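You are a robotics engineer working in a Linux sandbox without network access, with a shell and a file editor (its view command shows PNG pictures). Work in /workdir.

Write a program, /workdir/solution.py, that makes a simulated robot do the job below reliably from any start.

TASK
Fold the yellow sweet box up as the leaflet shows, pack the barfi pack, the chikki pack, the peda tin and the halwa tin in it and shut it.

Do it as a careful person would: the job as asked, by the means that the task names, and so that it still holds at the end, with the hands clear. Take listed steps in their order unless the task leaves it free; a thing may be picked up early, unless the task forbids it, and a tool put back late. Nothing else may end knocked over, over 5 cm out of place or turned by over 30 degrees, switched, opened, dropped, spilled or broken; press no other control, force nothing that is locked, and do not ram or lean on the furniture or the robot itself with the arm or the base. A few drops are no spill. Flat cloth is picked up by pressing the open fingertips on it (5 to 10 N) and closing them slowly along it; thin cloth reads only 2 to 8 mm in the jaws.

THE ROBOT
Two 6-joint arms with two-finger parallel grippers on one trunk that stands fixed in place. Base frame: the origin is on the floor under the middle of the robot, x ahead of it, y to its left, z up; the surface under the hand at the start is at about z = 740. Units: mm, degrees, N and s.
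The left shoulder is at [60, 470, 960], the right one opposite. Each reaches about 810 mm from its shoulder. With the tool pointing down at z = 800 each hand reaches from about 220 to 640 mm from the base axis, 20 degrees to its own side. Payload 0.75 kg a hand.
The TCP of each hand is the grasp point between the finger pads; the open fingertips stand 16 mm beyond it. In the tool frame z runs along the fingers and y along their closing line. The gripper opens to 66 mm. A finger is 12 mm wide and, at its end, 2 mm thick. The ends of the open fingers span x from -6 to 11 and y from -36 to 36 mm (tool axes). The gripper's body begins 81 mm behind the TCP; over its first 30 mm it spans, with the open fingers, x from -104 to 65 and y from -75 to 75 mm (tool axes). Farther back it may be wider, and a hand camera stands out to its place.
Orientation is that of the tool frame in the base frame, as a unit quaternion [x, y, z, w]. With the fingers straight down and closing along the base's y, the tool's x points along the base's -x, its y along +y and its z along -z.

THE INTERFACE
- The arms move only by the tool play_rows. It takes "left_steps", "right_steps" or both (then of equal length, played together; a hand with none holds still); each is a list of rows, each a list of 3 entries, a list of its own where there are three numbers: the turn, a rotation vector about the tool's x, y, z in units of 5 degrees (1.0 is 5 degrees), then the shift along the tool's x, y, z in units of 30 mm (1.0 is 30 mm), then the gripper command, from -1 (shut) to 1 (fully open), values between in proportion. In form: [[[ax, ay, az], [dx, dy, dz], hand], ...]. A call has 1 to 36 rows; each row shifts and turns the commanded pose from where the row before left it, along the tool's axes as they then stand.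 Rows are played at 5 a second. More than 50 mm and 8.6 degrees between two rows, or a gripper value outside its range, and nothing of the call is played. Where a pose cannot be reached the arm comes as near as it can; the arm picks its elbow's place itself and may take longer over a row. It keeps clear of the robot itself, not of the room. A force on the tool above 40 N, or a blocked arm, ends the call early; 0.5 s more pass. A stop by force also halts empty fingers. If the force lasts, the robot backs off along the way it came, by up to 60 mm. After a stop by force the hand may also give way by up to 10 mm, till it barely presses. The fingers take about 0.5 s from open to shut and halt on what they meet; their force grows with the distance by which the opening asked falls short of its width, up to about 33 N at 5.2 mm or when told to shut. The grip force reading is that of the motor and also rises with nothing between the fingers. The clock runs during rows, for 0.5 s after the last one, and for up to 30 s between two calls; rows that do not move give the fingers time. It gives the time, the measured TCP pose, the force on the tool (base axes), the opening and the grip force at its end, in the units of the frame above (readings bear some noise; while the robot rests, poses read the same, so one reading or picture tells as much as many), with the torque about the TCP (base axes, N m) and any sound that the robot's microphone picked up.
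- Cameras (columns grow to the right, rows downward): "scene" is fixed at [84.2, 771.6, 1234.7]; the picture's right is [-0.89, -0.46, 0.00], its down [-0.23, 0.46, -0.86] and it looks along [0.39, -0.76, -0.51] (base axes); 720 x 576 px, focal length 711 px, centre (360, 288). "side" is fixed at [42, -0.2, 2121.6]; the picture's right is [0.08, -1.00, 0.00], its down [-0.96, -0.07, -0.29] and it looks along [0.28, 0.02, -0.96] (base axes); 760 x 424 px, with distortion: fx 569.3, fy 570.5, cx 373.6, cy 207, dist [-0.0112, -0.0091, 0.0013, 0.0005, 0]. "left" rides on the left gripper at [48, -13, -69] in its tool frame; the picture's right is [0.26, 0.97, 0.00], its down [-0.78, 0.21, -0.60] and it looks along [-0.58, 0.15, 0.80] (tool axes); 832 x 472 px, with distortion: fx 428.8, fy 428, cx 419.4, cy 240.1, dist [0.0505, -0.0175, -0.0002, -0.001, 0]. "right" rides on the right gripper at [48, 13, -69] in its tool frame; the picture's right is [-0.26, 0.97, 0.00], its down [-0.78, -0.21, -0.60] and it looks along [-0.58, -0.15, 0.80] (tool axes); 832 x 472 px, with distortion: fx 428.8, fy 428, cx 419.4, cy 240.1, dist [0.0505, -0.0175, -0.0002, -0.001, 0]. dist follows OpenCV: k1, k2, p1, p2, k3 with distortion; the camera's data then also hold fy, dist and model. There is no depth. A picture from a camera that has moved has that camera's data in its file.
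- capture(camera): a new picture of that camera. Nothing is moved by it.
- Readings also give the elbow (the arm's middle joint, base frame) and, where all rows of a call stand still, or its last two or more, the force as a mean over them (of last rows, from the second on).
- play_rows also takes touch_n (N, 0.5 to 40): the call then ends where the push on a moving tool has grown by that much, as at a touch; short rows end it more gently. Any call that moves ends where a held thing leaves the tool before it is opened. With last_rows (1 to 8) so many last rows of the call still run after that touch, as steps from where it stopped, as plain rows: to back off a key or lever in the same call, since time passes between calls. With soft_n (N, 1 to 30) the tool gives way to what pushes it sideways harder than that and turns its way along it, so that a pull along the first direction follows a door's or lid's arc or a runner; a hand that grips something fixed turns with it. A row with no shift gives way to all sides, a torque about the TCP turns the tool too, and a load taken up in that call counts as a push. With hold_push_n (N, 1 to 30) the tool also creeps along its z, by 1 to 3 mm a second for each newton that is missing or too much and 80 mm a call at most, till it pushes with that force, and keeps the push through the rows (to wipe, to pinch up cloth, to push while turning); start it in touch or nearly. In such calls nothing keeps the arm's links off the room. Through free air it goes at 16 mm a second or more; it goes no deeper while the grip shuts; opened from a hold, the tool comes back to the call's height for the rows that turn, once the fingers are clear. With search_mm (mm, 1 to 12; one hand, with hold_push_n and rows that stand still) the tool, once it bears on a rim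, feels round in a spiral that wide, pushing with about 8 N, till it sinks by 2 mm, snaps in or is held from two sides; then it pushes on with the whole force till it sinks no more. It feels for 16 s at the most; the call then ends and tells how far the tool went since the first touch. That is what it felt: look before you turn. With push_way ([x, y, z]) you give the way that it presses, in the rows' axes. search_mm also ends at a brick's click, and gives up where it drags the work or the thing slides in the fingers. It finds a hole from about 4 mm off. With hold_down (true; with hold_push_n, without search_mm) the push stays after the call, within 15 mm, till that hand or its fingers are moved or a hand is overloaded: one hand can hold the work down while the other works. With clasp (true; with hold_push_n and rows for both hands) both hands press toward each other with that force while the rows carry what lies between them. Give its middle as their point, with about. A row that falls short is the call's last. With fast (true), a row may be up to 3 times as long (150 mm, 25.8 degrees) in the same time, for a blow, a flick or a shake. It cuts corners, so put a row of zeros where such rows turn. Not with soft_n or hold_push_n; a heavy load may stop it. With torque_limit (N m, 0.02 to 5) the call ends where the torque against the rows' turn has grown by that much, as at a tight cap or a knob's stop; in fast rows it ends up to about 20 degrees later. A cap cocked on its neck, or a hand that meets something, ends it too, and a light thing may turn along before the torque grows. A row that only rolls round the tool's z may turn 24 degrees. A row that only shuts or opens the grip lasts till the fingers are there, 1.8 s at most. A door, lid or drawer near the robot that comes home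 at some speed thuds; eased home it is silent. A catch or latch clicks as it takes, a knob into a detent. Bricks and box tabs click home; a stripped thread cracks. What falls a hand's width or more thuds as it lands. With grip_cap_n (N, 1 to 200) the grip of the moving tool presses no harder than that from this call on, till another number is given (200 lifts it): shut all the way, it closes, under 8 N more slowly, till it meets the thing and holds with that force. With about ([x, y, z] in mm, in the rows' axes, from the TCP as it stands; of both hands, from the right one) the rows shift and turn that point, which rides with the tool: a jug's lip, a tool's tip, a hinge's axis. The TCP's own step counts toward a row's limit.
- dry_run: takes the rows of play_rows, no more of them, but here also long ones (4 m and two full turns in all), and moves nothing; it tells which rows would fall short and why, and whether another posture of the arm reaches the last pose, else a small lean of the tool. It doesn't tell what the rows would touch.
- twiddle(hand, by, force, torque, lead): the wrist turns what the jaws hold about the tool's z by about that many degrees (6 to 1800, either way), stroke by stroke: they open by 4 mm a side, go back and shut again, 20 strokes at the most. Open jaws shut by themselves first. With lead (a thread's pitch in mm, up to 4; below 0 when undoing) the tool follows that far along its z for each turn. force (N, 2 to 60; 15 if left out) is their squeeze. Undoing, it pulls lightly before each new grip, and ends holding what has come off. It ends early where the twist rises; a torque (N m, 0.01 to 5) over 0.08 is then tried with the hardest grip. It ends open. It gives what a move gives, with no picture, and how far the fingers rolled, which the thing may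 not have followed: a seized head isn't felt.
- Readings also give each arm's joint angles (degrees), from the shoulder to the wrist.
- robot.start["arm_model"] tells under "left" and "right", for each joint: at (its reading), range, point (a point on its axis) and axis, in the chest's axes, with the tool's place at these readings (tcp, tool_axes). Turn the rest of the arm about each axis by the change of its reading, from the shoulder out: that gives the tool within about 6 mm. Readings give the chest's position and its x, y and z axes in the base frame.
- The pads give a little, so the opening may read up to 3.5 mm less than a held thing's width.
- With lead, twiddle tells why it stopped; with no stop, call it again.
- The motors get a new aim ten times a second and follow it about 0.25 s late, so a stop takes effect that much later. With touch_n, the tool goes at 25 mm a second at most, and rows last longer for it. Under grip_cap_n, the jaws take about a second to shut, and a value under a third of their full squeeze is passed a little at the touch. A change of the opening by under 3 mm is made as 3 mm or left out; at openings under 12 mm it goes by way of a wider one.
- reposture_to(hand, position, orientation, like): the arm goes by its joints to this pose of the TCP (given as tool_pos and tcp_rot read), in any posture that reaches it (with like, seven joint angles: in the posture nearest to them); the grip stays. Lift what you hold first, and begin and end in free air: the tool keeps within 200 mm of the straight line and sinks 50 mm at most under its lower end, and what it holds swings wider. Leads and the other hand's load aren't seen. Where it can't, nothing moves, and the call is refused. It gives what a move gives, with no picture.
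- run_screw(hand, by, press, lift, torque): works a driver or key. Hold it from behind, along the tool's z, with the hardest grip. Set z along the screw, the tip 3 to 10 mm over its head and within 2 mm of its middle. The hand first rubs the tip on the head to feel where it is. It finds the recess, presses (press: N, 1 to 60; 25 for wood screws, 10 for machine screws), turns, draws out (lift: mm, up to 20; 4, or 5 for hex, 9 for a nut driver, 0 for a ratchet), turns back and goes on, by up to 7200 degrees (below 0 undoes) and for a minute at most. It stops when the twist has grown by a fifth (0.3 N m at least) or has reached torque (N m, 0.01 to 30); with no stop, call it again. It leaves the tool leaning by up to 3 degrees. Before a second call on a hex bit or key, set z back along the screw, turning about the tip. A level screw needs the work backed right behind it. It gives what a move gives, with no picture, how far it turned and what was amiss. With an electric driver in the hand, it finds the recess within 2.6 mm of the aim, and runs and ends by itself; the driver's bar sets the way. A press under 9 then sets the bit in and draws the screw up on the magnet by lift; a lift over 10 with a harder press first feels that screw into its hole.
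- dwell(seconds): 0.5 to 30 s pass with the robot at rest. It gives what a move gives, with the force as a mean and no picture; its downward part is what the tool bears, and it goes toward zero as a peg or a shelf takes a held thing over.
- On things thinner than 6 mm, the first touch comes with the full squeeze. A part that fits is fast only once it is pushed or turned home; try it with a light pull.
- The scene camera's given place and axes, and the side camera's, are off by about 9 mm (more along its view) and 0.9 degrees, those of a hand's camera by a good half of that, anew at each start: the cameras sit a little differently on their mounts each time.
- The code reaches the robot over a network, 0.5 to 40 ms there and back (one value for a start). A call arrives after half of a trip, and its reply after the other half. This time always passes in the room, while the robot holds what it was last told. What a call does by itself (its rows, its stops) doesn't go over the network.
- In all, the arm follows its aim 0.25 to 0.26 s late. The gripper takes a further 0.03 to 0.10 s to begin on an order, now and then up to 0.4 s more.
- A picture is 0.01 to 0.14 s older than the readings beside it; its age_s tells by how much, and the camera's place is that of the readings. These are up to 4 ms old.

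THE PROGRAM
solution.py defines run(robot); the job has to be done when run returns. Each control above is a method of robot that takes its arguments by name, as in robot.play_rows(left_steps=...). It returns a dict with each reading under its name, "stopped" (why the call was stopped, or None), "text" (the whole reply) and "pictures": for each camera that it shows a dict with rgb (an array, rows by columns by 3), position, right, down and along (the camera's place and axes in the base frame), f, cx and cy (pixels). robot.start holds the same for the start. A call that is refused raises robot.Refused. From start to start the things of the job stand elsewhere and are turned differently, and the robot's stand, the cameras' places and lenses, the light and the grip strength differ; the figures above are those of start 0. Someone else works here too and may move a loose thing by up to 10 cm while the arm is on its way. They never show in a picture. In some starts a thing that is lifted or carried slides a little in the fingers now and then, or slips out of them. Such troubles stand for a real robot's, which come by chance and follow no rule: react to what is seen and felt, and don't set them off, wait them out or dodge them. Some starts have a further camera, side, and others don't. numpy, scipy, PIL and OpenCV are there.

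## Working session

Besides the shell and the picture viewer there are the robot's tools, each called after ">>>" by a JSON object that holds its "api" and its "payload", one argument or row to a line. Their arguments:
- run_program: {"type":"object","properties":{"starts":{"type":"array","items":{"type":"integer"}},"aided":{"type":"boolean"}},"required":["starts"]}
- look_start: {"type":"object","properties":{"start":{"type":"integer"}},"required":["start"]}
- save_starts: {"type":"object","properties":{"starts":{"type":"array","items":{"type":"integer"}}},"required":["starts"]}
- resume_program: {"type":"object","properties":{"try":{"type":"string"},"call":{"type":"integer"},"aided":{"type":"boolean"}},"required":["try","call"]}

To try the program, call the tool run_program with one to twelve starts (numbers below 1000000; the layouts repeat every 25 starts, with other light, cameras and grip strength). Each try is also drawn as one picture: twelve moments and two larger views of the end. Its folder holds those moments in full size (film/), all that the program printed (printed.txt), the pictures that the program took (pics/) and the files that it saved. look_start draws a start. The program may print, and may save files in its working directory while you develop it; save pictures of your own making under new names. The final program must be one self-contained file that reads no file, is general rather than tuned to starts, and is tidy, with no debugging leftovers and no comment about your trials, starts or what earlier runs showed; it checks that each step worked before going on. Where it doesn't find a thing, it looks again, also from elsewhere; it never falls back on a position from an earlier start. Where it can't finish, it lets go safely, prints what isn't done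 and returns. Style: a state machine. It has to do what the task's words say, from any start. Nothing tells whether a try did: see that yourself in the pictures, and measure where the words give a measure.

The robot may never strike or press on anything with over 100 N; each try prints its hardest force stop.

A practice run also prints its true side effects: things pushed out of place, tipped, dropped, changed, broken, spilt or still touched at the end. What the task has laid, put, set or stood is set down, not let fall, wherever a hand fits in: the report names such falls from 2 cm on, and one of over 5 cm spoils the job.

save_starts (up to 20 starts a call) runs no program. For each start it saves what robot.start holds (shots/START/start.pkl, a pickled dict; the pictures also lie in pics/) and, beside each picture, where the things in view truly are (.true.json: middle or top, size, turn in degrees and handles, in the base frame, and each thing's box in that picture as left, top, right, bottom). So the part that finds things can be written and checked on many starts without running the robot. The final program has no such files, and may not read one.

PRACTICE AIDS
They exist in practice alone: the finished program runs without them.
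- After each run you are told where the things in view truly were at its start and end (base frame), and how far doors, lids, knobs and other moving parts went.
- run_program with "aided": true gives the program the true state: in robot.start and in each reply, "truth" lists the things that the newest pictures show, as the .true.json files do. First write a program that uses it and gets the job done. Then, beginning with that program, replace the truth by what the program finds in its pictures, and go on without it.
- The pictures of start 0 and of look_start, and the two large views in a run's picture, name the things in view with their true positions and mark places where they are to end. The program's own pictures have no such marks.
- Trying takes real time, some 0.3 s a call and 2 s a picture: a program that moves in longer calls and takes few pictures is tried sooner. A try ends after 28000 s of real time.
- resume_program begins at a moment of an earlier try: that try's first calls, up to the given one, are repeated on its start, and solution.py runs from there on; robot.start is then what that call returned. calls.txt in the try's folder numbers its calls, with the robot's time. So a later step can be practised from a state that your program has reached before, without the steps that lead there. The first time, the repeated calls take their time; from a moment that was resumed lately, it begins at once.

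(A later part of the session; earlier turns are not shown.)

>>> {"api": "run_program", "payload": {
  "starts": [504,505,507,509,510,512,514,516,518,519,520,523]
}}

```text
start 504: the program ran to its end; ended at 1454 s after 581 calls; force stops 0; side effects: none; picture: runs/169_start504/film.png
truly, at the start (base frame, mm): yellow sweet box middle [381.0, -28.0, 741.0], turned 13.0 degrees; barfi pack middle [377.0, -422.0, 751.0], turned -134.0 degrees; yellow sweet box inside top [381.0, -26.0, 743.0], turned 13.0 degrees; chikki pack middle [495.0, -452.0, 750.0], turned -146.0 degrees; peda tin middle [536.0, 279.0, 751.0], turned -115.0 degrees; halwa tin middle [580.0, 379.0, 751.0], turned -88.0 degrees; yellow sweet box lid middle [338.0, 157.0, 741.0], turned to -0.0 degrees (shut 90.0, open 0.0); yellow sweet box back wall middle [359.0, 67.0, 741.0], turned to -0.0 degrees (shut 90.0, open 0.0); yellow sweet box left lid wing middle [243.0, 137.0, 741.0], turned to 0.0 degrees (shut 90.0, open 0.0); yellow sweet box left back ear middle [255.0, 42.0, 741.0], turned to 0.0 degrees (shut 90.0, open 0.0); yellow sweet box right lid wing middle [431.0, 182.0, 741.0], turned to 0.0 degrees (shut 90.0, open 0.0); yellow sweet box lid flap middle [318.0, 242.0, 741.0], turned to 0.0 degrees (shut 90.0, open 0.0); yellow sweet box right back ear middle [463.0, 91.0, 741.0], turned to 0.0 degrees (shut 90.0, open 0.0); yellow sweet box inner wall middle [417.0, -178.0, 741.0], turned to -0.0 degrees (shut 90.0, open 0.0); yellow sweet box wall top middle [410.0, -150.0, 741.0], turned to -0.0 degrees (shut 90.0, open 0.0); yellow sweet box left front ear middle [300.0, -147.0, 741.0], turned to -0.0 degrees (shut 90.0, open 0.0)
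truly, at the end (base frame, mm): yellow sweet box middle [380.0, 15.0, 741.0], turned 1.0 degrees; barfi pack middle [414.0, -2.0, 754.0], turned -179.0 degrees; yellow sweet box inside top [379.0, 17.0, 743.0], turned 1.0 degrees; peda tin middle [415.0, 53.0, 754.0], turned -114.0 degrees; halwa tin middle [349.0, 56.0, 754.0], turned -87.0 degrees; yellow sweet box back wall middle [378.0, 88.0, 767.0], turned to 87.5 degrees (shut 90.0, open 0.0); yellow sweet box right back ear middle [431.0, 84.0, 767.0], turned to 89.4 degrees (shut 90.0, open 0.0); yellow sweet box wall top middle [381.0, -54.0, 793.0], turned to 88.2 degrees (shut 90.0, open 0.0); yellow sweet box left back ear middle [325.0, 82.0, 767.0], turned to 89.4 degrees (shut 90.0, open 0.0); yellow sweet box front wall middle [381.0, -57.0, 767.0], turned to 89.4 degrees (shut 90.0, open 0.0); yellow sweet box inner wall middle [381.0, -50.0, 768.0], turned to 91.0 degrees (shut 90.0, open 0.0); yellow sweet box left front ear middle [328.0, -55.0, 767.0], turned to 89.6 degrees (shut 90.0, open 0.0); yellow sweet box right front ear middle [433.0, -52.0, 767.0], turned to 89.6 degrees (shut 90.0, open 0.0); yellow sweet box lid flap middle [381.0, -45.0, 772.0], turned to 87.3 degrees (shut 90.0, open 0.0); yellow sweet box lid middle [379.0, 22.0, 793.0], turned to 92.3 degrees (shut 90.0, open 0.0); yellow sweet box right lid wing middle [456.0, 20.0, 773.0], turned to 92.2 degrees (shut 90.0, open 0.0)
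truly, parts that move: yellow sweet box lid turns from 90 (shut) to 0 (open) degrees: -0 at the start, -0.9 to 92.4 on the way, 92.3 at the end; yellow sweet box back wall turns from 90 (shut) to 0 (open) degrees: -0 at the start, -0.9 to 90.5 on the way, 87.5 at the end; yellow sweet box left lid wing turns from 90 (shut) to 0 (open) degrees: 0 at the start, 0 to 162.6 on the way, 95.2 at the end; yellow sweet box left back ear turns from 90 (shut) to 0 (open) degrees: 0 at the start, -70 to 172 on the way, 89.4 at the end; yellow sweet box right lid wing turns from 90 (shut) to 0 (open) degrees: 0 at the start, 0 to 169.2 on the way, 92.2 at the end; yellow sweet box lid flap turns from 90 (shut) to 0 (open) degrees: 0 at the start, 0 to 111.4 on the way, 87.3 at the end; yellow sweet box right back ear turns from 90 (shut) to 0 (open) degrees: 0 at the start, -26.7 to 172 on the way, 89.4 at the end; yellow sweet box inner wall turns from 90 (shut) to 0 (open) degrees: -0 at the start, -0 to 130.7 on the way, 91 at the end
The box is folded, packed and shut.

start 505: the program ran to its end; ended at 1567 s after 648 calls; force stops 0; side effects: none; picture: runs/169_start505/film.png
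truly, at the start (base frame, mm): yellow sweet box middle [418.0, 35.0, 741.0], turned -30.0 degrees; barfi pack middle [331.0, -399.0, 751.0], turned -109.0 degrees; yellow sweet box inside top [418.0, 36.0, 743.0], turned -30.0 degrees; chikki pack middle [494.0, -307.0, 750.0], turned 118.0 degrees; peda tin middle [520.0, 355.0, 751.0], turned -73.0 degrees; halwa tin middle [342.0, 288.0, 751.0], turned -138.0 degrees; yellow sweet box inner wall middle [340.0, -99.0, 741.0], turned to -0.0 degrees (shut 90.0, open 0.0); yellow sweet box wall top middle [354.0, -75.0, 741.0], turned to -0.0 degrees (shut 90.0, open 0.0); yellow sweet box left side middle [325.0, 88.0, 741.0], turned to -0.0 degrees (shut 90.0, open 0.0); yellow sweet box left back ear middle [373.0, 172.0, 741.0], turned to 0.0 degrees (shut 90.0, open 0.0); yellow sweet box front wall middle [369.0, -50.0, 741.0], turned to -0.0 degrees (shut 90.0, open 0.0); yellow sweet box right front ear middle [461.0, -103.0, 741.0], turned to -0.0 degrees (shut 90.0, open 0.0); yellow sweet box left front ear middle [276.0, 4.0, 741.0], turned to -0.0 degrees (shut 90.0, open 0.0); yellow sweet box back wall middle [466.0, 119.0, 741.0], turned to -0.0 degrees (shut 90.0, open 0.0); yellow sweet box left lid wing middle [431.0, 249.0, 741.0], turned to 0.0 degrees (shut 90.0, open 0.0); yellow sweet box lid middle [512.0, 198.0, 741.0], turned to -0.0 degrees (shut 90.0, open 0.0)
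truly, at the end (base frame, mm): yellow sweet box middle [376.0, 6.0, 741.0], turned 1.0 degrees; barfi pack middle [415.0, -10.0, 754.0], turned -179.0 degrees; yellow sweet box inside top [376.0, 8.0, 743.0], turned 1.0 degrees; chikki pack middle [340.0, -13.0, 753.0], turned -178.0 degrees; peda tin middle [406.0, 41.0, 754.0], turned -73.0 degrees; halwa tin middle [343.0, 44.0, 754.0], turned -137.0 degrees; yellow sweet box wall top middle [377.0, -62.0, 793.0], turned to 87.9 degrees (shut 90.0, open 0.0); yellow sweet box back wall middle [374.0, 79.0, 767.0], turned to 87.5 degrees (shut 90.0, open 0.0); yellow sweet box right back ear middle [428.0, 75.0, 767.0], turned to 89.5 degrees (shut 90.0, open 0.0); yellow sweet box left back ear middle [321.0, 74.0, 767.0], turned to 89.4 degrees (shut 90.0, open 0.0); yellow sweet box front wall middle [377.0, -66.0, 767.0], turned to 89.4 degrees (shut 90.0, open 0.0); yellow sweet box inner wall middle [377.0, -59.0, 768.0], turned to 91.3 degrees (shut 90.0, open 0.0); yellow sweet box left front ear middle [324.0, -63.0, 767.0], turned to 89.6 degrees (shut 90.0, open 0.0); yellow sweet box right front ear middle [429.0, -61.0, 767.0], turned to 89.6 degrees (shut 90.0, open 0.0); yellow sweet box lid flap middle [377.0, -54.0, 771.0], turned to 87.1 degrees (shut 90.0, open 0.0); yellow sweet box lid middle [375.0, 13.0, 792.0], turned to 92.5 degrees (shut 90.0, open 0.0)
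truly, parts that move: yellow sweet box inner wall turns from 90 (shut) to 0 (open) degrees: -0 at the start, -0 to 126.8 on the way, 91.3 at the end; yellow sweet box wall top turns from 90 (shut) to 0 (open) degrees: -0 at the start, -0 to 93.7 on the way, 87.9 at the end; yellow sweet box left side turns from 90 (shut) to 0 (open) degrees: -0 at the start, -0 to 158.1 on the way, 89.4 at the end; yellow sweet box left back ear turns from 90 (shut) to 0 (open) degrees: 0 at the start, -69.5 to 170.5 on the way, 89.4 at the end; yellow sweet box front wall turns from 90 (shut) to 0 (open) degrees: -0 at the start, -0.2 to 90.6 on the way, 89.4 at the end; yellow sweet box right front ear turns from 90 (shut) to 0 (open) degrees: -0 at the start, -70 to 172 on the way, 89.6 at the end; yellow sweet box left front ear turns from 90 (shut) to 0 (open) degrees: -0 at the start, -69.6 to 172 on the way, 89.6 at the end; yellow sweet box back wall turns from 90 (shut) to 0 (open) degrees: -0 at the start, -0.9 to 90.6 on the way, 87.5 at the end
The box is folded, packed and shut.

start 507: the program ran to its end; ended at 1672 s after 677 calls; force stops 3, the hardest at 40 N; side effects: none; picture: runs/169_start507/film.png
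truly, at the start (base frame, mm): yellow sweet box middle [424.0, -110.0, 741.0], turned 0.0 degrees; barfi pack middle [273.0, -371.0, 751.0], turned 83.0 degrees; yellow sweet box inside top [424.0, -109.0, 743.0], turned 0.0 degrees; chikki pack middle [479.0, -457.0, 750.0], turned -19.0 degrees; peda tin middle [383.0, 248.0, 751.0], turned -97.0 degrees; halwa tin middle [255.0, 262.0, 751.0], turned -158.0 degrees; yellow sweet box wall top middle [423.0, -237.0, 741.0], turned to -0.0 degrees (shut 90.0, open 0.0); yellow sweet box inner wall middle [423.0, -265.0, 741.0], turned to -0.0 degrees (shut 90.0, open 0.0); yellow sweet box front wall middle [423.0, -208.0, 741.0], turned to -0.0 degrees (shut 90.0, open 0.0); yellow sweet box left front ear middle [316.0, -207.0, 741.0], turned to -0.0 degrees (shut 90.0, open 0.0); yellow sweet box right front ear middle [530.0, -209.0, 741.0], turned to -0.0 degrees (shut 90.0, open 0.0); yellow sweet box left side middle [317.0, -110.0, 741.0], turned to -0.0 degrees (shut 90.0, open 0.0); yellow sweet box left lid wing middle [329.0, 83.0, 741.0], turned to 0.0 degrees (shut 90.0, open 0.0); yellow sweet box lid middle [425.0, 79.0, 741.0], turned to 0.0 degrees (shut 90.0, open 0.0); yellow sweet box left back ear middle [318.0, -13.0, 741.0], turned to 0.0 degrees (shut 90.0, open 0.0); yellow sweet box lid flap middle [426.0, 166.0, 741.0], turned to 0.0 degrees (shut 90.0, open 0.0)
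truly, at the end (base frame, mm): yellow sweet box middle [377.0, 6.0, 741.0], turned 0.0 degrees; barfi pack middle [414.0, -13.0, 754.0], turned -1.0 degrees; yellow sweet box inside top [377.0, 8.0, 743.0], turned 0.0 degrees; chikki pack middle [343.0, -10.0, 753.0], turned 0.0 degrees; peda tin middle [413.0, 44.0, 754.0], turned -99.0 degrees; halwa tin middle [348.0, 48.0, 754.0], turned -159.0 degrees; yellow sweet box wall top middle [377.0, -63.0, 792.0], turned to 91.8 degrees (shut 90.0, open 0.0); yellow sweet box back wall middle [378.0, 79.0, 767.0], turned to 87.5 degrees (shut 90.0, open 0.0); yellow sweet box right back ear middle [431.0, 74.0, 767.0], turned to 89.4 degrees (shut 90.0, open 0.0); yellow sweet box left back ear middle [325.0, 75.0, 767.0], turned to 89.5 degrees (shut 90.0, open 0.0); yellow sweet box front wall middle [377.0, -66.0, 767.0], turned to 89.5 degrees (shut 90.0, open 0.0); yellow sweet box right front ear middle [429.0, -63.0, 767.0], turned to 89.6 degrees (shut 90.0, open 0.0); yellow sweet box inner wall middle [377.0, -59.0, 767.0], turned to 88.6 degrees (shut 90.0, open 0.0); yellow sweet box lid flap middle [377.0, -55.0, 772.0], turned to 86.3 degrees (shut 90.0, open 0.0); yellow sweet box left front ear middle [324.0, -62.0, 767.0], turned to 89.6 degrees (shut 90.0, open 0.0); yellow sweet box lid middle [377.0, 13.0, 793.0], turned to 92.2 degrees (shut 90.0, open 0.0)
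truly, parts that move: yellow sweet box wall top turns from 90 (shut) to 0 (open) degrees: -0 at the start, -0 to 93.6 on the way, 91.8 at the end; yellow sweet box inner wall turns from 90 (shut) to 0 (open) degrees: -0 at the start, -0 to 134.2 on the way, 88.6 at the end; yellow sweet box front wall turns from 90 (shut) to 0 (open) degrees: -0 at the start, -0.2 to 90.6 on the way, 89.5 at the end; yellow sweet box left front ear turns from 90 (shut) to 0 (open) degrees: -0 at the start, -70.8 to 172 on the way, 89.6 at the end; yellow sweet box right front ear turns from 90 (shut) to 0 (open) degrees: -0 at the start, -34.2 to 172 on the way, 89.6 at the end; yellow sweet box left side turns from 90 (shut) to 0 (open) degrees: -0 at the start, -0 to 158.5 on the way, 89.5 at the end; yellow sweet box left lid wing turns from 90 (shut) to 0 (open) degrees: 0 at the start, 0 to 161.9 on the way, 95.9 at the end; yellow sweet box lid turns from 90 (shut) to 0 (open) degrees: 0 at the start, -0.9 to 92.3 on the way, 92.2 at the end
Starting the step 'fold sides' over: stopped in row 9 (left hand): the force on the tool passed its limit at 40 N (the readings are from after the stop); the commanded pose is now the measured one
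Starting the step 'shut' over: stopped in row 6 (right hand): the force on the tool passed its limit at 40 N (the readings are from after the stop); the commanded pose is now the measured one
Starting the step 'shut' over: stopped in row 2 (left hand): the force on the tool passed its limit at 40 N (the readings are from after the stop); the commanded pose is now the measured one
The box is folded, packed and shut.

start 509: the program ran to its end; ended at 2008 s after 836 calls; force stops 16, the hardest at 58 N; side effects: none; picture: runs/169_start509/film.png
truly, at the start (base frame, mm): yellow sweet box middle [457.0, -111.0, 741.0], turned -10.0 degrees; barfi pack middle [644.0, -427.0, 751.0], turned 45.0 degrees; yellow sweet box inside top [457.0, -110.0, 743.0], turned -10.0 degrees; chikki pack middle [443.0, -365.0, 750.0], turned -69.0 degrees; peda tin middle [435.0, 243.0, 751.0], turned 167.0 degrees; halwa tin middle [590.0, 332.0, 751.0], turned -38.0 degrees; yellow sweet box left lid wing middle [396.0, 95.0, 741.0], turned to 0.0 degrees (shut 90.0, open 0.0); yellow sweet box left back ear middle [369.0, 3.0, 741.0], turned to 0.0 degrees (shut 90.0, open 0.0); yellow sweet box left front ear middle [335.0, -189.0, 741.0], turned to -0.0 degrees (shut 90.0, open 0.0); yellow sweet box lid middle [490.0, 75.0, 741.0], turned to -0.0 degrees (shut 90.0, open 0.0); yellow sweet box wall top middle [435.0, -236.0, 741.0], turned to -0.0 degrees (shut 90.0, open 0.0); yellow sweet box front wall middle [440.0, -207.0, 741.0], turned to -0.0 degrees (shut 90.0, open 0.0); yellow sweet box inner wall middle [430.0, -264.0, 741.0], turned to -0.0 degrees (shut 90.0, open 0.0); yellow sweet box back wall middle [474.0, -16.0, 741.0],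 turned to -0.0 degrees (shut 90.0, open 0.0); yellow sweet box left side middle [352.0, -93.0, 741.0], turned to -0.0 degrees (shut 90.0, open 0.0); yellow sweet box lid flap middle [505.0, 161.0, 741.0], turned to 0.0 degrees (shut 90.0, open 0.0)
truly, at the end (base frame, mm): yellow sweet box middle [291.0, -328.0, 741.0], turned -10.0 degrees; barfi pack middle [331.0, -363.0, 754.0], turned -10.0 degrees; chikki pack middle [270.0, -353.0, 753.0], turned -10.0 degrees; peda tin middle [348.0, -302.0, 754.0], turned 163.0 degrees; halwa tin middle [299.0, -310.0, 754.0], turned -32.0 degrees; yellow sweet box right lid wing middle [369.0, -337.0, 770.0], turned to 88.0 degrees (shut 90.0, open 0.0); yellow sweet box wall top middle [280.0, -396.0, 793.0], turned to 80.8 degrees (shut 90.0, open 0.0); yellow sweet box right side middle [371.0, -342.0, 767.0], turned to 89.9 degrees (shut 90.0, open 0.0); yellow sweet box lid middle [292.0, -321.0, 789.0], turned to 95.1 degrees (shut 90.0, open 0.0); yellow sweet box right front ear middle [331.0, -405.0, 767.0], turned to 89.6 degrees (shut 90.0, open 0.0); yellow sweet box inner wall middle [280.0, -392.0, 768.0], turned to 98.3 degrees (shut 90.0, open 0.0); yellow sweet box right back ear middle [355.0, -270.0, 767.0], turned to 89.5 degrees (shut 90.0, open 0.0); yellow sweet box front wall middle [279.0, -399.0, 767.0], turned to 89.5 degrees (shut 90.0, open 0.0); yellow sweet box lid flap middle [281.0, -388.0, 765.0], turned to 84.6 degrees (shut 90.0, open 0.0); yellow sweet box back wall middle [303.0, -257.0, 767.0], turned to 87.7 degrees (shut 90.0, open 0.0); yellow sweet box left front ear middle [228.0, -387.0, 767.0], turned to 89.6 degrees (shut 90.0, open 0.0)
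truly, parts that move: yellow sweet box left lid wing turns from 90 (shut) to 0 (open) degrees: 0 at the start, 0 to 157.6 on the way, 91.9 at the end; yellow sweet box left back ear turns from 90 (shut) to 0 (open) degrees: 0 at the start, -62.7 to 166.2 on the way, 89.5 at the end; yellow sweet box left front ear turns from 90 (shut) to 0 (open) degrees: -0 at the start, -62.8 to 172 on the way, 89.6 at the end; yellow sweet box lid turns from 90 (shut) to 0 (open) degrees: -0 at the start, -1.4 to 95.3 on the way, 95.1 at the end; yellow sweet box wall top turns from 90 (shut) to 0 (open) degrees: -0 at the start, -0 to 93.8 on the way, 80.8 at the end; yellow sweet box front wall turns from 90 (shut) to 0 (open) degrees: -0 at the start, -0.2 to 90.6 on the way, 89.5 at the end; yellow sweet box inner wall turns from 90 (shut) to 0 (open) degrees: -0 at the start, -0 to 135.5 on the way, 98.3 at the end; yellow sweet box back wall turns from 90 (shut) to 0 (open) degrees: -0 at the start, -1.1 to 90.5 on the way, 87.7 at the end
e readings are from after the stop); the commanded pose is now the measured one
Starting the step 'shut' over: stopped in row 4 (right hand): the force on the tool passed its limit at 53 N (the readings are from after the stop); the commanded pose is now the measured one
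Starting the step 'shut' over: stopped in row 4 (right hand): the force on the tool passed its limit at 46 N (the readings are from after the stop); the commanded pose is now the measured one
Starting the step 'shut' over: stopped in row 4 (right hand): the force on the tool passed its limit at 58 N (the readings are from after the stop); the commanded pose is now the measured one
Starting the step 'shut' over: stopped in row 4 (right hand): the force on the tool passed its limit at 51 N (the readings are from after the stop); the commanded pose is now the measured one
Starting the step 'shut' over: stopped in row 4 (right hand): the force on the tool passed its limit at 46 N (the readings are from after the stop); the commanded pose is now the measured one
Starting the step 'shut' over: stopped in row 4 (right hand): the force on the tool passed its limit at 46 N (the readings are from after the stop); the commanded pose is now the measured one
Starting the step 'shut' over: stopped in row 4 (right hand): the force on the tool passed its limit at 47 N (the readings are from after the stop); the commanded pose is now the measured one
Starting the step 'shut' over: stopped in row 4 (right hand): the force on the tool passed its limit at 47 N (the readings are from after the stop); the commanded pose is now the measured one
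Starting the step 'shut' over: stopped in row 4 (right hand): the force on the tool passed its limit at 47 N (the readings are from after the stop); the commanded pose is now the measured one
Starting the step 'shut' over: stopped in row 4 (right hand): the force on the tool passed its limit at 44 N (the readings are from after the stop); the commanded pose is now the measured one
Starting the step 'shut' over: stopped in row 4 (right hand): the force on the tool passed its limit at 48 N (the readings are from after the stop); the commanded pose is now the measured one
Starting the step 'shut' over: stopped in row 4 (right hand): the force on the tool passed its limit at 48 N (the readings are from after the stop); the commanded pose is now the measured one
Stopped in the step 'shut': could not bring the box to its place of work.
Not packed: nothing. The box is not shut.

start 510: the program ran to its end; ended at 1529 s after 612 calls; force stops 0; side effects: none; picture: runs/169_start510/film.png
truly, at the start (base frame, mm): yellow sweet box middle [434.0, -116.0, 741.0], turned 12.0 degrees; barfi pack middle [447.0, -443.0, 751.0], turned -180.0 degrees; yellow sweet box inside top [433.0, -114.0, 743.0], turned 12.0 degrees; chikki pack middle [638.0, -433.0, 750.0], turned 127.0 degrees; peda tin middle [523.0, 321.0, 751.0], turned 35.0 degrees; halwa tin middle [334.0, 274.0, 751.0], turned -97.0 degrees; yellow sweet box lid middle [394.0, 69.0, 741.0], turned to -0.0 degrees (shut 90.0, open 0.0); yellow sweet box left lid wing middle [299.0, 52.0, 741.0], turned to 0.0 degrees (shut 90.0, open 0.0); yellow sweet box lid flap middle [376.0, 155.0, 741.0], turned to 0.0 degrees (shut 90.0, open 0.0); yellow sweet box back wall middle [413.0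, -21.0, 741.0], turned to -0.0 degrees (shut 90.0, open 0.0); yellow sweet box left back ear middle [309.0, -44.0, 741.0], turned to 0.0 degrees (shut 90.0, open 0.0); yellow sweet box right lid wing middle [487.0, 93.0, 741.0], turned to 0.0 degrees (shut 90.0, open 0.0); yellow sweet box left front ear middle [350.0, -234.0, 741.0], turned to -0.0 degrees (shut 90.0, open 0.0); yellow sweet box left side middle [329.0, -138.0, 741.0], turned to -0.0 degrees (shut 90.0, open 0.0); yellow sweet box right back ear middle [518.0, 1.0, 741.0], turned to 0.0 degrees (shut 90.0, open 0.0); yellow sweet box wall top middle [460.0, -239.0, 741.0], turned to -0.0 degrees (shut 90.0, open 0.0)
truly, at the end (base frame, mm): yellow sweet box middle [378.0, 4.0, 741.0], turned 1.0 degrees; barfi pack middle [415.0, -9.0, 754.0], turned -179.0 degrees; yellow sweet box inside top [378.0, 5.0, 743.0], turned 1.0 degrees; chikki pack middle [340.0, -14.0, 753.0], turned -179.0 degrees; peda tin middle [414.0, 40.0, 754.0], turned 34.0 degrees; halwa tin middle [349.0, 45.0, 754.0], turned -96.0 degrees; yellow sweet box wall top middle [379.0, -65.0, 792.0], turned to 90.9 degrees (shut 90.0, open 0.0); yellow sweet box back wall middle [377.0, 76.0, 767.0], turned to 87.6 degrees (shut 90.0, open 0.0); yellow sweet box front wall middle [379.0, -68.0, 767.0], turned to 89.5 degrees (shut 90.0, open 0.0); yellow sweet box right back ear middle [431.0, 73.0, 767.0], turned to 89.4 degrees (shut 90.0, open 0.0); yellow sweet box left back ear middle [324.0, 71.0, 767.0], turned to 89.4 degrees (shut 90.0, open 0.0); yellow sweet box inner wall middle [379.0, -62.0, 767.0], turned to 89.5 degrees (shut 90.0, open 0.0); yellow sweet box left front ear middle [327.0, -65.0, 767.0], turned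 to 89.6 degrees (shut 90.0, open 0.0); yellow sweet box right front ear middle [432.0, -64.0, 767.0], turned to 89.6 degrees (shut 90.0, open 0.0); yellow sweet box lid flap middle [379.0, -57.0, 770.0], turned to 85.5 degrees (shut 90.0, open 0.0); yellow sweet box lid middle [378.0, 11.0, 792.0], turned to 93.0 degrees (shut 90.0, open 0.0)
truly, parts that move: yellow sweet box lid turns from 90 (shut) to 0 (open) degrees: -0 at the start, -0.9 to 93.1 on the way, 93 at the end; yellow sweet box left lid wing turns from 90 (shut) to 0 (open) degrees: 0 at the start, 0 to 159.8 on the way, 93.1 at the end; yellow sweet box lid flap turns from 90 (shut) to 0 (open) degrees: 0 at the start, 0 to 115.6 on the way, 85.5 at the end; yellow sweet box back wall turns from 90 (shut) to 0 (open) degrees: -0 at the start, -0.1 to 90.5 on the way, 87.6 at the end; yellow sweet box left back ear turns from 90 (shut) to 0 (open) degrees: 0 at the start, -69.5 to 168.8 on the way, 89.4 at the end; yellow sweet box right lid wing turns from 90 (shut) to 0 (open) degrees: 0 at the start, 0 to 167.4 on the way, 93.2 at the end; yellow sweet box left front ear turns from 90 (shut) to 0 (open) degrees: -0 at the start, -69.5 to 172 on the way, 89.6 at the end; yellow sweet box left side turns from 90 (shut) to 0 (open) degrees: -0 at the start, -0 to 158.1 on the way, 89.4 at the end
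Starting the step 'pack' over: the halwa tin is no longer where it was seen
The box is folded, packed and shut.

start 512: the program ran to its end; ended at 1526 s after 609 calls; force stops 0; side effects: none; picture: runs/169_start512/film.png
truly, at the start (base frame, mm): yellow sweet box middle [398.0, -97.0, 741.0], turned -25.0 degrees; barfi pack middle [507.0, -298.0, 751.0], turned 14.0 degrees; yellow sweet box inside top [399.0, -95.0, 743.0], turned -25.0 degrees; chikki pack middle [495.0, -445.0, 750.0], turned -92.0 degrees; peda tin middle [468.0, 346.0, 751.0], turned 108.0 degrees; halwa tin middle [275.0, 226.0, 751.0], turned -4.0 degrees; yellow sweet box left back ear middle [343.0, 36.0, 741.0], turned to 0.0 degrees (shut 90.0, open 0.0); yellow sweet box left lid wing middle [393.0, 118.0, 741.0], turned to 0.0 degrees (shut 90.0, open 0.0); yellow sweet box back wall middle [440.0, -9.0, 741.0], turned to -0.0 degrees (shut 90.0, open 0.0); yellow sweet box lid middle [479.0, 75.0, 741.0], turned to -0.0 degrees (shut 90.0, open 0.0); yellow sweet box wall top middle [345.0, -211.0, 741.0], turned to -0.0 degrees (shut 90.0, open 0.0); yellow sweet box inner wall middle [332.0, -237.0, 741.0], turned to -0.0 degrees (shut 90.0, open 0.0); yellow sweet box left side middle [301.0, -51.0, 741.0], turned to -0.0 degrees (shut 90.0, open 0.0); yellow sweet box front wall middle [357.0, -185.0, 741.0], turned to -0.0 degrees (shut 90.0, open 0.0); yellow sweet box right front ear middle [454.0, -230.0, 741.0], turned to -0.0 degrees (shut 90.0, open 0.0); yellow sweet box lid flap middle [516.0, 154.0, 741.0], turned to 0.0 degrees (shut 90.0, open 0.0)
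truly, at the end (base frame, mm): yellow sweet box middle [377.0, 8.0, 741.0], turned 1.0 degrees; barfi pack middle [413.0, -8.0, 754.0], turned 0.0 degrees; yellow sweet box inside top [377.0, 9.0, 743.0], turned 1.0 degrees; chikki pack middle [341.0, -10.0, 753.0], turned -180.0 degrees; peda tin middle [413.0, 44.0, 754.0], turned 108.0 degrees; halwa tin middle [348.0, 45.0, 754.0], turned -4.0 degrees; yellow sweet box back wall middle [376.0, 80.0, 767.0], turned to 87.7 degrees (shut 90.0, open 0.0); yellow sweet box wall top middle [378.0, -61.0, 793.0], turned to 89.2 degrees (shut 90.0, open 0.0); yellow sweet box right back ear middle [429.0, 77.0, 767.0], turned to 89.5 degrees (shut 90.0, open 0.0); yellow sweet box left back ear middle [323.0, 76.0, 767.0], turned to 89.5 degrees (shut 90.0, open 0.0); yellow sweet box front wall middle [378.0, -64.0, 767.0], turned to 89.5 degrees (shut 90.0, open 0.0); yellow sweet box inner wall middle [378.0, -58.0, 767.0], turned to 91.3 degrees (shut 90.0, open 0.0); yellow sweet box right front ear middle [430.0, -60.0, 767.0], turned to 89.6 degrees (shut 90.0, open 0.0); yellow sweet box left front ear middle [325.0, -61.0, 767.0], turned to 89.6 degrees (shut 90.0, open 0.0); yellow sweet box lid flap middle [378.0, -53.0, 767.0], turned to 84.2 degrees (shut 90.0, open 0.0); yellow sweet box lid middle [377.0, 15.0, 790.0], turned to 94.1 degrees (shut 90.0, open 0.0)
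truly, parts that move: yellow sweet box left back ear turns from 90 (shut) to 0 (open) degrees: 0 at the start, -71.2 to 168.3 on the way, 89.5 at the end; yellow sweet box left lid wing turns from 90 (shut) to 0 (open) degrees: 0 at the start, 0 to 162.8 on the way, 91.4 at the end; yellow sweet box back wall turns from 90 (shut) to 0 (open) degrees: -0 at the start, -0.7 to 90.6 on the way, 87.7 at the end; yellow sweet box lid turns from 90 (shut) to 0 (open) degrees: -0 at the start, -0.9 to 94.2 on the way, 94.1 at the end; yellow sweet box wall top turns from 90 (shut) to 0 (open) degrees: -0 at the start, -0 to 93.8 on the way, 89.2 at the end; yellow sweet box inner wall turns from 90 (shut) to 0 (open) degrees: -0 at the start, -0.1 to 134.5 on the way, 91.3 at the end; yellow sweet box left side turns from 90 (shut) to 0 (open) degrees: -0 at the start, -0 to 158.7 on the way, 89.6 at the end; yellow sweet box front wall turns from 90 (shut) to 0 (open) degrees: -0 at the start, -0.2 to 90.6 on the way, 89.5 at the end
The box is folded, packed and shut.

start 514: the program ran to its end; ended at 1420 s after 571 calls; force stops 1, the hardest at 40 N; side effects: none; picture: runs/169_start514/film.png
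truly, at the start (base frame, mm): yellow sweet box middle [407.0, -36.0, 741.0], turned 32.0 degrees; barfi pack middle [323.0, -366.0, 751.0], turned -104.0 degrees; yellow sweet box inside top [406.0, -35.0, 743.0], turned 32.0 degrees; chikki pack middle [641.0, -400.0, 750.0], turned 0.0 degrees; peda tin middle [493.0, 300.0, 751.0], turned -91.0 degrees; halwa tin middle [421.0, 371.0, 751.0], turned -90.0 degrees; yellow sweet box left front ear middle [369.0, -176.0, 741.0], turned to -0.0 degrees (shut 90.0, open 0.0); yellow sweet box wall top middle [474.0, -143.0, 741.0], turned to -0.0 degrees (shut 90.0, open 0.0); yellow sweet box front wall middle [459.0, -119.0, 741.0], turned to -0.0 degrees (shut 90.0, open 0.0); yellow sweet box left side middle [317.0, -93.0, 741.0], turned to -0.0 degrees (shut 90.0, open 0.0); yellow sweet box inner wall middle [490.0, -167.0, 741.0], turned to -0.0 degrees (shut 90.0, open 0.0); yellow sweet box lid middle [307.0, 124.0, 741.0], turned to -0.0 degrees (shut 90.0, open 0.0); yellow sweet box right lid wing middle [386.0, 178.0, 741.0], turned to 0.0 degrees (shut 90.0, open 0.0); yellow sweet box lid flap middle [260.0, 198.0, 741.0], turned to 0.0 degrees (shut 90.0, open 0.0); yellow sweet box back wall middle [356.0, 46.0, 741.0], turned to -0.0 degrees (shut 90.0, open 0.0); yellow sweet box left back ear middle [265.0, -11.0, 741.0], turned to 0.0 degrees (shut 90.0, open 0.0)
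truly, at the end (base frame, mm): yellow sweet box middle [379.0, 13.0, 741.0], turned 0.0 degrees; barfi pack middle [419.0, -1.0, 754.0], turned 179.0 degrees; yellow sweet box inside top [379.0, 15.0, 743.0], turned 0.0 degrees; chikki pack middle [340.0, -5.0, 753.0], turned 0.0 degrees; peda tin middle [413.0, 55.0, 754.0], turned -91.0 degrees; halwa tin middle [350.0, 54.0, 754.0], turned -91.0 degrees; yellow sweet box back wall middle [379.0, 86.0, 767.0], turned to 87.5 degrees (shut 90.0, open 0.0); yellow sweet box wall top middle [379.0, -55.0, 793.0], turned to 88.2 degrees (shut 90.0, open 0.0); yellow sweet box right back ear middle [433.0, 81.0, 767.0], turned to 89.5 degrees (shut 90.0, open 0.0); yellow sweet box left back ear middle [326.0, 82.0, 767.0], turned to 89.4 degrees (shut 90.0, open 0.0); yellow sweet box front wall middle [379.0, -59.0, 767.0], turned to 89.4 degrees (shut 90.0, open 0.0); yellow sweet box right front ear middle [431.0, -56.0, 767.0], turned to 89.6 degrees (shut 90.0, open 0.0); yellow sweet box inner wall middle [379.0, -52.0, 768.0], turned to 91.0 degrees (shut 90.0, open 0.0); yellow sweet box lid flap middle [379.0, -47.0, 772.0], turned to 87.5 degrees (shut 90.0, open 0.0); yellow sweet box left front ear middle [326.0, -55.0, 767.0], turned to 89.6 degrees (shut 90.0, open 0.0); yellow sweet box lid middle [379.0, 20.0, 793.0], turned to 92.2 degrees (shut 90.0, open 0.0)
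truly, parts that move: yellow sweet box left front ear turns from 90 (shut) to 0 (open) degrees: -0 at the start, -69.1 to 172 on the way, 89.6 at the end; yellow sweet box wall top turns from 90 (shut) to 0 (open) degrees: -0 at the start, -0 to 93.9 on the way, 88.2 at the end; yellow sweet box front wall turns from 90 (shut) to 0 (open) degrees: -0 at the start, -0.2 to 90.6 on the way, 89.4 at the end; yellow sweet box left side turns from 90 (shut) to 0 (open) degrees: -0 at the start, -0 to 158 on the way, 89.7 at the end; yellow sweet box inner wall turns from 90 (shut) to 0 (open) degrees: -0 at the start, -0 to 134.9 on the way, 91 at the end; yellow sweet box lid turns from 90 (shut) to 0 (open) degrees: -0 at the start, -0.8 to 92.3 on the way, 92.2 at the end; yellow sweet box right lid wing turns from 90 (shut) to 0 (open) degrees: 0 at the start, 0 to 168.3 on the way, 89.3 at the end; yellow sweet box lid flap turns from 90 (shut) to 0 (open) degrees: 0 at the start, 0 to 108 on the way, 87.5 at the end
Starting the step 'fold sides' over: stopped in row 8 (left hand): the force on the tool passed its limit at 40 N (the readings are from after the stop); the commanded pose is now the measured one
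The box is folded, packed and shut.

start 516: the program ran to its end; ended at 1402 s after 557 calls; force stops 0; side effects: none; picture: runs/169_start516/film.png
truly, at the start (base frame, mm): yellow sweet box middle [392.0, -33.0, 741.0], turned 33.0 degrees; barfi pack middle [351.0, -310.0, 751.0], turned 18.0 degrees; yellow sweet box inside top [391.0, -31.0, 743.0], turned 33.0 degrees; chikki pack middle [459.0, -300.0, 750.0], turned 171.0 degrees; peda tin middle [421.0, 297.0, 751.0], turned 98.0 degrees; halwa tin middle [599.0, 259.0, 751.0], turned -72.0 degrees; yellow sweet box left front ear middle [354.0, -173.0, 741.0], turned to -0.0 degrees (shut 90.0, open 0.0); yellow sweet box lid middle [290.0, 127.0, 741.0], turned to -0.0 degrees (shut 90.0, open 0.0); yellow sweet box right lid wing middle [370.0, 181.0, 741.0], turned to 0.0 degrees (shut 90.0, open 0.0); yellow sweet box lid flap middle [243.0, 200.0, 741.0], turned to 0.0 degrees (shut 90.0, open 0.0); yellow sweet box back wall middle [340.0, 49.0, 741.0], turned to -0.0 degrees (shut 90.0, open 0.0); yellow sweet box wall top middle [460.0, -139.0, 741.0], turned to -0.0 degrees (shut 90.0, open 0.0); yellow sweet box inner wall middle [475.0, -163.0, 741.0], turned to -0.0 degrees (shut 90.0, open 0.0); yellow sweet box front wall middle [444.0, -115.0, 741.0], turned to -0.0 degrees (shut 90.0, open 0.0); yellow sweet box right back ear middle [430.0, 106.0, 741.0], turned to 0.0 degrees (shut 90.0, open 0.0); yellow sweet box left side middle [302.0, -90.0, 741.0], turned to -0.0 degrees (shut 90.0, open 0.0)
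truly, at the end (base frame, mm): yellow sweet box middle [375.0, 8.0, 741.0], turned 0.0 degrees; barfi pack middle [410.0, -8.0, 754.0], turned 0.0 degrees; chikki pack middle [337.0, -10.0, 753.0], turned -180.0 degrees; peda tin middle [407.0, 43.0, 754.0], turned 101.0 degrees; halwa tin middle [344.0, 49.0, 754.0], turned -72.0 degrees; yellow sweet box back wall middle [374.0, 81.0, 767.0], turned to 87.6 degrees (shut 90.0, open 0.0); yellow sweet box wall top middle [376.0, -60.0, 793.0], turned to 89.1 degrees (shut 90.0, open 0.0); yellow sweet box right back ear middle [428.0, 77.0, 767.0], turned to 89.5 degrees (shut 90.0, open 0.0); yellow sweet box left back ear middle [321.0, 76.0, 767.0], turned to 89.5 degrees (shut 90.0, open 0.0); yellow sweet box front wall middle [376.0, -63.0, 767.0], turned to 89.5 degrees (shut 90.0, open 0.0); yellow sweet box inner wall middle [375.0, -57.0, 767.0], turned to 91.3 degrees (shut 90.0, open 0.0); yellow sweet box right front ear middle [428.0, -60.0, 767.0], turned to 89.6 degrees (shut 90.0, open 0.0); yellow sweet box left front ear middle [323.0, -60.0, 767.0], turned to 89.6 degrees (shut 90.0, open 0.0); yellow sweet box lid flap middle [375.0, -52.0, 769.0], turned to 84.8 degrees (shut 90.0, open 0.0); yellow sweet box lid middle [375.0, 15.0, 791.0], turned to 93.6 degrees (shut 90.0, open 0.0); yellow sweet box right lid wing middle [450.0, 13.0, 772.0], turned to 94.7 degrees (shut 90.0, open 0.0)
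truly, parts that move: yellow sweet box left front ear turns from 90 (shut) to 0 (open) degrees: -0 at the start, -68.5 to 172 on the way, 89.6 at the end; yellow sweet box lid turns from 90 (shut) to 0 (open) degrees: -0 at the start, -1.2 to 94.8 on the way, 93.6 at the end; yellow sweet box right lid wing turns from 90 (shut) to 0 (open) degrees: 0 at the start, 0 to 172 on the way, 94.7 at the end; yellow sweet box lid flap turns from 90 (shut) to 0 (open) degrees: 0 at the start, 0 to 111.9 on the way, 84.8 at the end; yellow sweet box back wall turns from 90 (shut) to 0 (open) degrees: -0 at the start, -0.4 to 90.5 on the way, 87.6 at the end; yellow sweet box wall top turns from 90 (shut) to 0 (open) degrees: -0 at the start, -0 to 92.3 on the way, 89.1 at the end; yellow sweet box inner wall turns from 90 (shut) to 0 (open) degrees: -0 at the start, -0 to 132.7 on the way, 91.3 at the end; yellow sweet box front wall turns from 90 (shut) to 0 (open) degrees: -0 at the start, -0.2 to 90.6 on the way, 89.5 at the end
The box is folded, packed and shut.

start 518: the program ran to its end; ended at 1488 s after 591 calls; force stops 0; side effects: none; picture: runs/169_start518/film.png
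truly, at the start (base frame, mm): yellow sweet box middle [443.0, -51.0, 741.0], turned -17.0 degrees; barfi pack middle [417.0, -397.0, 751.0], turned 49.0 degrees; yellow sweet box inside top [444.0, -49.0, 743.0], turned -17.0 degrees; chikki pack middle [536.0, -305.0, 750.0], turned -164.0 degrees; peda tin middle [474.0, 358.0, 751.0], turned -38.0 degrees; halwa tin middle [597.0, 394.0, 751.0], turned 76.0 degrees; yellow sweet box left front ear middle [312.0, -111.0, 741.0], turned to -0.0 degrees (shut 90.0, open 0.0); yellow sweet box left back ear middle [370.0, 74.0, 741.0], turned to 0.0 degrees (shut 90.0, open 0.0); yellow sweet box front wall middle [414.0, -143.0, 741.0], turned to -0.0 degrees (shut 90.0, open 0.0); yellow sweet box wall top middle [405.0, -171.0, 741.0], turned to -0.0 degrees (shut 90.0, open 0.0); yellow sweet box inner wall middle [397.0, -198.0, 741.0], turned to -0.0 degrees (shut 90.0, open 0.0); yellow sweet box left lid wing middle [409.0, 162.0, 741.0], turned to 0.0 degrees (shut 90.0, open 0.0); yellow sweet box left side middle [341.0, -18.0, 741.0], turned to -0.0 degrees (shut 90.0, open 0.0); yellow sweet box back wall middle [472.0, 42.0, 741.0], turned to -0.0 degrees (shut 90.0, open 0.0); yellow sweet box lid middle [500.0, 130.0, 741.0], turned to -0.0 degrees (shut 90.0, open 0.0); yellow sweet box right front ear middle [516.0, -176.0, 741.0], turned to -0.0 degrees (shut 90.0, open 0.0)
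truly, at the end (base frame, mm): yellow sweet box middle [374.0, 2.0, 741.0], turned 0.0 degrees; barfi pack middle [408.0, -15.0, 754.0], turned -1.0 degrees; yellow sweet box inside top [374.0, 3.0, 743.0], turned 0.0 degrees; chikki pack middle [336.0, -16.0, 753.0], turned 179.0 degrees; peda tin middle [410.0, 37.0, 754.0], turned -37.0 degrees; halwa tin middle [345.0, 40.0, 754.0], turned 77.0 degrees; yellow sweet box wall top middle [374.0, -67.0, 792.0], turned to 91.9 degrees (shut 90.0, open 0.0); yellow sweet box back wall middle [375.0, 74.0, 767.0], turned to 87.7 degrees (shut 90.0, open 0.0); yellow sweet box right back ear middle [428.0, 70.0, 767.0], turned to 89.5 degrees (shut 90.0, open 0.0); yellow sweet box front wall middle [374.0, -70.0, 767.0], turned to 89.5 degrees (shut 90.0, open 0.0); yellow sweet box left back ear middle [322.0, 70.0, 767.0], turned to 89.5 degrees (shut 90.0, open 0.0); yellow sweet box right front ear middle [426.0, -67.0, 767.0], turned to 89.6 degrees (shut 90.0, open 0.0); yellow sweet box inner wall middle [374.0, -64.0, 767.0], turned to 88.6 degrees (shut 90.0, open 0.0); yellow sweet box left front ear middle [321.0, -66.0, 767.0], turned to 89.6 degrees (shut 90.0, open 0.0); yellow sweet box lid flap middle [374.0, -59.0, 767.0], turned to 84.1 degrees (shut 90.0, open 0.0); yellow sweet box lid middle [374.0, 9.0, 790.0], turned to 94.2 degrees (shut 90.0, open 0.0)
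truly, parts that move: yellow sweet box left front ear turns from 90 (shut) to 0 (open) degrees: -0 at the start, -70 to 172 on the way, 89.6 at the end; yellow sweet box left back ear turns from 90 (shut) to 0 (open) degrees: 0 at the start, -69.9 to 165.9 on the way, 89.5 at the end; yellow sweet box front wall turns from 90 (shut) to 0 (open) degrees: -0 at the start, -0.2 to 90.6 on the way, 89.5 at the end; yellow sweet box wall top turns from 90 (shut) to 0 (open) degrees: -0 at the start, -0 to 93.9 on the way, 91.9 at the end; yellow sweet box inner wall turns from 90 (shut) to 0 (open) degrees: -0 at the start, -0 to 133.9 on the way, 88.6 at the end; yellow sweet box left lid wing turns from 90 (shut) to 0 (open) degrees: 0 at the start, 0 to 163.5 on the way, 93.1 at the end; yellow sweet box left side turns from 90 (shut) to 0 (open) degrees: -0 at the start, -0 to 158.3 on the way, 89.6 at the end; yellow sweet box back wall turns from 90 (shut) to 0 (open) degrees: -0 at the start, -0.8 to 90.6 on the way, 87.7 at the end
The box is folded, packed and shut.

start 519: the program ran to its end; ended at 1586 s after 631 calls; force stops 1, the hardest at 40 N; side effects: none; picture: runs/169_start519/film.png
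truly, at the start (base frame, mm): yellow sweet box middle [470.0, -41.0, 741.0], turned -162.0 degrees; barfi pack middle [378.0, -393.0, 751.0], turned 90.0 degrees; yellow sweet box inside top [470.0, -43.0, 743.0], turned -162.0 degrees; chikki pack middle [384.0, -482.0, 750.0], turned -2.0 degrees; peda tin middle [494.0, 317.0, 751.0], turned -177.0 degrees; halwa tin middle [378.0, 230.0, 751.0], turned -83.0 degrees; yellow sweet box right back ear middle [398.0, -167.0, 741.0], turned to 0.0 degrees (shut 90.0, open 0.0); yellow sweet box right front ear middle [338.0, 18.0, 741.0], turned to -0.0 degrees (shut 90.0, open 0.0); yellow sweet box right lid wing middle [439.0, -254.0, 741.0], turned to 0.0 degrees (shut 90.0, open 0.0); yellow sweet box right side middle [368.0, -75.0, 741.0], turned to -0.0 degrees (shut 90.0, open 0.0); yellow sweet box inner wall middle [421.0, 105.0, 741.0], turned to -0.0 degrees (shut 90.0, open 0.0); yellow sweet box wall top middle [430.0, 78.0, 741.0], turned to -0.0 degrees (shut 90.0, open 0.0); yellow sweet box back wall middle [500.0, -134.0, 741.0], turned to -0.0 degrees (shut 90.0, open 0.0); yellow sweet box front wall middle [439.0, 51.0, 741.0], turned to -0.0 degrees (shut 90.0, open 0.0); yellow sweet box lid middle [529.0, -221.0, 741.0], turned to 0.0 degrees (shut 90.0, open 0.0); yellow sweet box lid flap middle [556.0, -304.0, 741.0], turned to 0.0 degrees (shut 90.0, open 0.0)
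truly, at the end (base frame, mm): yellow sweet box middle [378.0, -5.0, 741.0], turned 179.0 degrees; barfi pack middle [411.0, 10.0, 754.0], turned 179.0 degrees; yellow sweet box inside top [378.0, -7.0, 743.0], turned 179.0 degrees; chikki pack middle [339.0, 12.0, 753.0], turned -1.0 degrees; peda tin middle [412.0, -43.0, 754.0], turned -178.0 degrees; yellow sweet box wall top middle [379.0, 63.0, 793.0], turned to 89.4 degrees (shut 90.0, open 0.0); yellow sweet box back wall middle [377.0, -78.0, 767.0], turned to 87.5 degrees (shut 90.0, open 0.0); yellow sweet box left back ear middle [431.0, -74.0, 767.0], turned to 89.4 degrees (shut 90.0, open 0.0); yellow sweet box right back ear middle [324.0, -73.0, 767.0], turned to 89.4 degrees (shut 90.0, open 0.0); yellow sweet box front wall middle [379.0, 67.0, 767.0], turned to 89.5 degrees (shut 90.0, open 0.0); yellow sweet box inner wall middle [379.0, 60.0, 767.0], turned to 90.9 degrees (shut 90.0, open 0.0); yellow sweet box left front ear middle [431.0, 63.0, 767.0], turned to 89.6 degrees (shut 90.0, open 0.0); yellow sweet box right front ear middle [326.0, 64.0, 767.0], turned to 89.6 degrees (shut 90.0, open 0.0); yellow sweet box lid flap middle [379.0, 56.0, 771.0], turned to 86.0 degrees (shut 90.0, open 0.0); yellow sweet box lid middle [378.0, -12.0, 792.0], turned to 92.5 degrees (shut 90.0, open 0.0); yellow sweet box left lid wing middle [453.0, -10.0, 773.0], turned to 95.3 degrees (shut 90.0, open 0.0)
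truly, parts that move: yellow sweet box right back ear turns from 90 (shut) to 0 (open) degrees: 0 at the start, -69.7 to 166 on the way, 89.4 at the end; yellow sweet box right front ear turns from 90 (shut) to 0 (open) degrees: -0 at the start, -69.7 to 171.7 on the way, 89.6 at the end; yellow sweet box right lid wing turns from 90 (shut) to 0 (open) degrees: 0 at the start, 0 to 164.5 on the way, 94.4 at the end; yellow sweet box right side turns from 90 (shut) to 0 (open) degrees: -0 at the start, -0 to 158.2 on the way, 89.6 at the end; yellow sweet box inner wall turns from 90 (shut) to 0 (open) degrees: -0 at the start, -0 to 136.2 on the way, 90.9 at the end; yellow sweet box wall top turns from 90 (shut) to 0 (open) degrees: -0 at the start, -0 to 93.9 on the way, 89.4 at the end; yellow sweet box back wall turns from 90 (shut) to 0 (open) degrees: -0 at the start, -0.8 to 90.5 on the way, 87.5 at the end; yellow sweet box front wall turns from 90 (shut) to 0 (open) degrees: -0 at the start, -0.2 to 90.6 on the way, 89.5 at the end
Starting the step 'fold sides' over: stopped in row 10 (right hand): the force on the tool passed its limit at 40 N (the readings are from after the stop); the commanded pose is now the measured one
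The box is folded, packed and shut.

start 520: the program ran to its end; ended at 1512 s after 593 calls; force stops 0; side effects: none; picture: runs/169_start520/film.png
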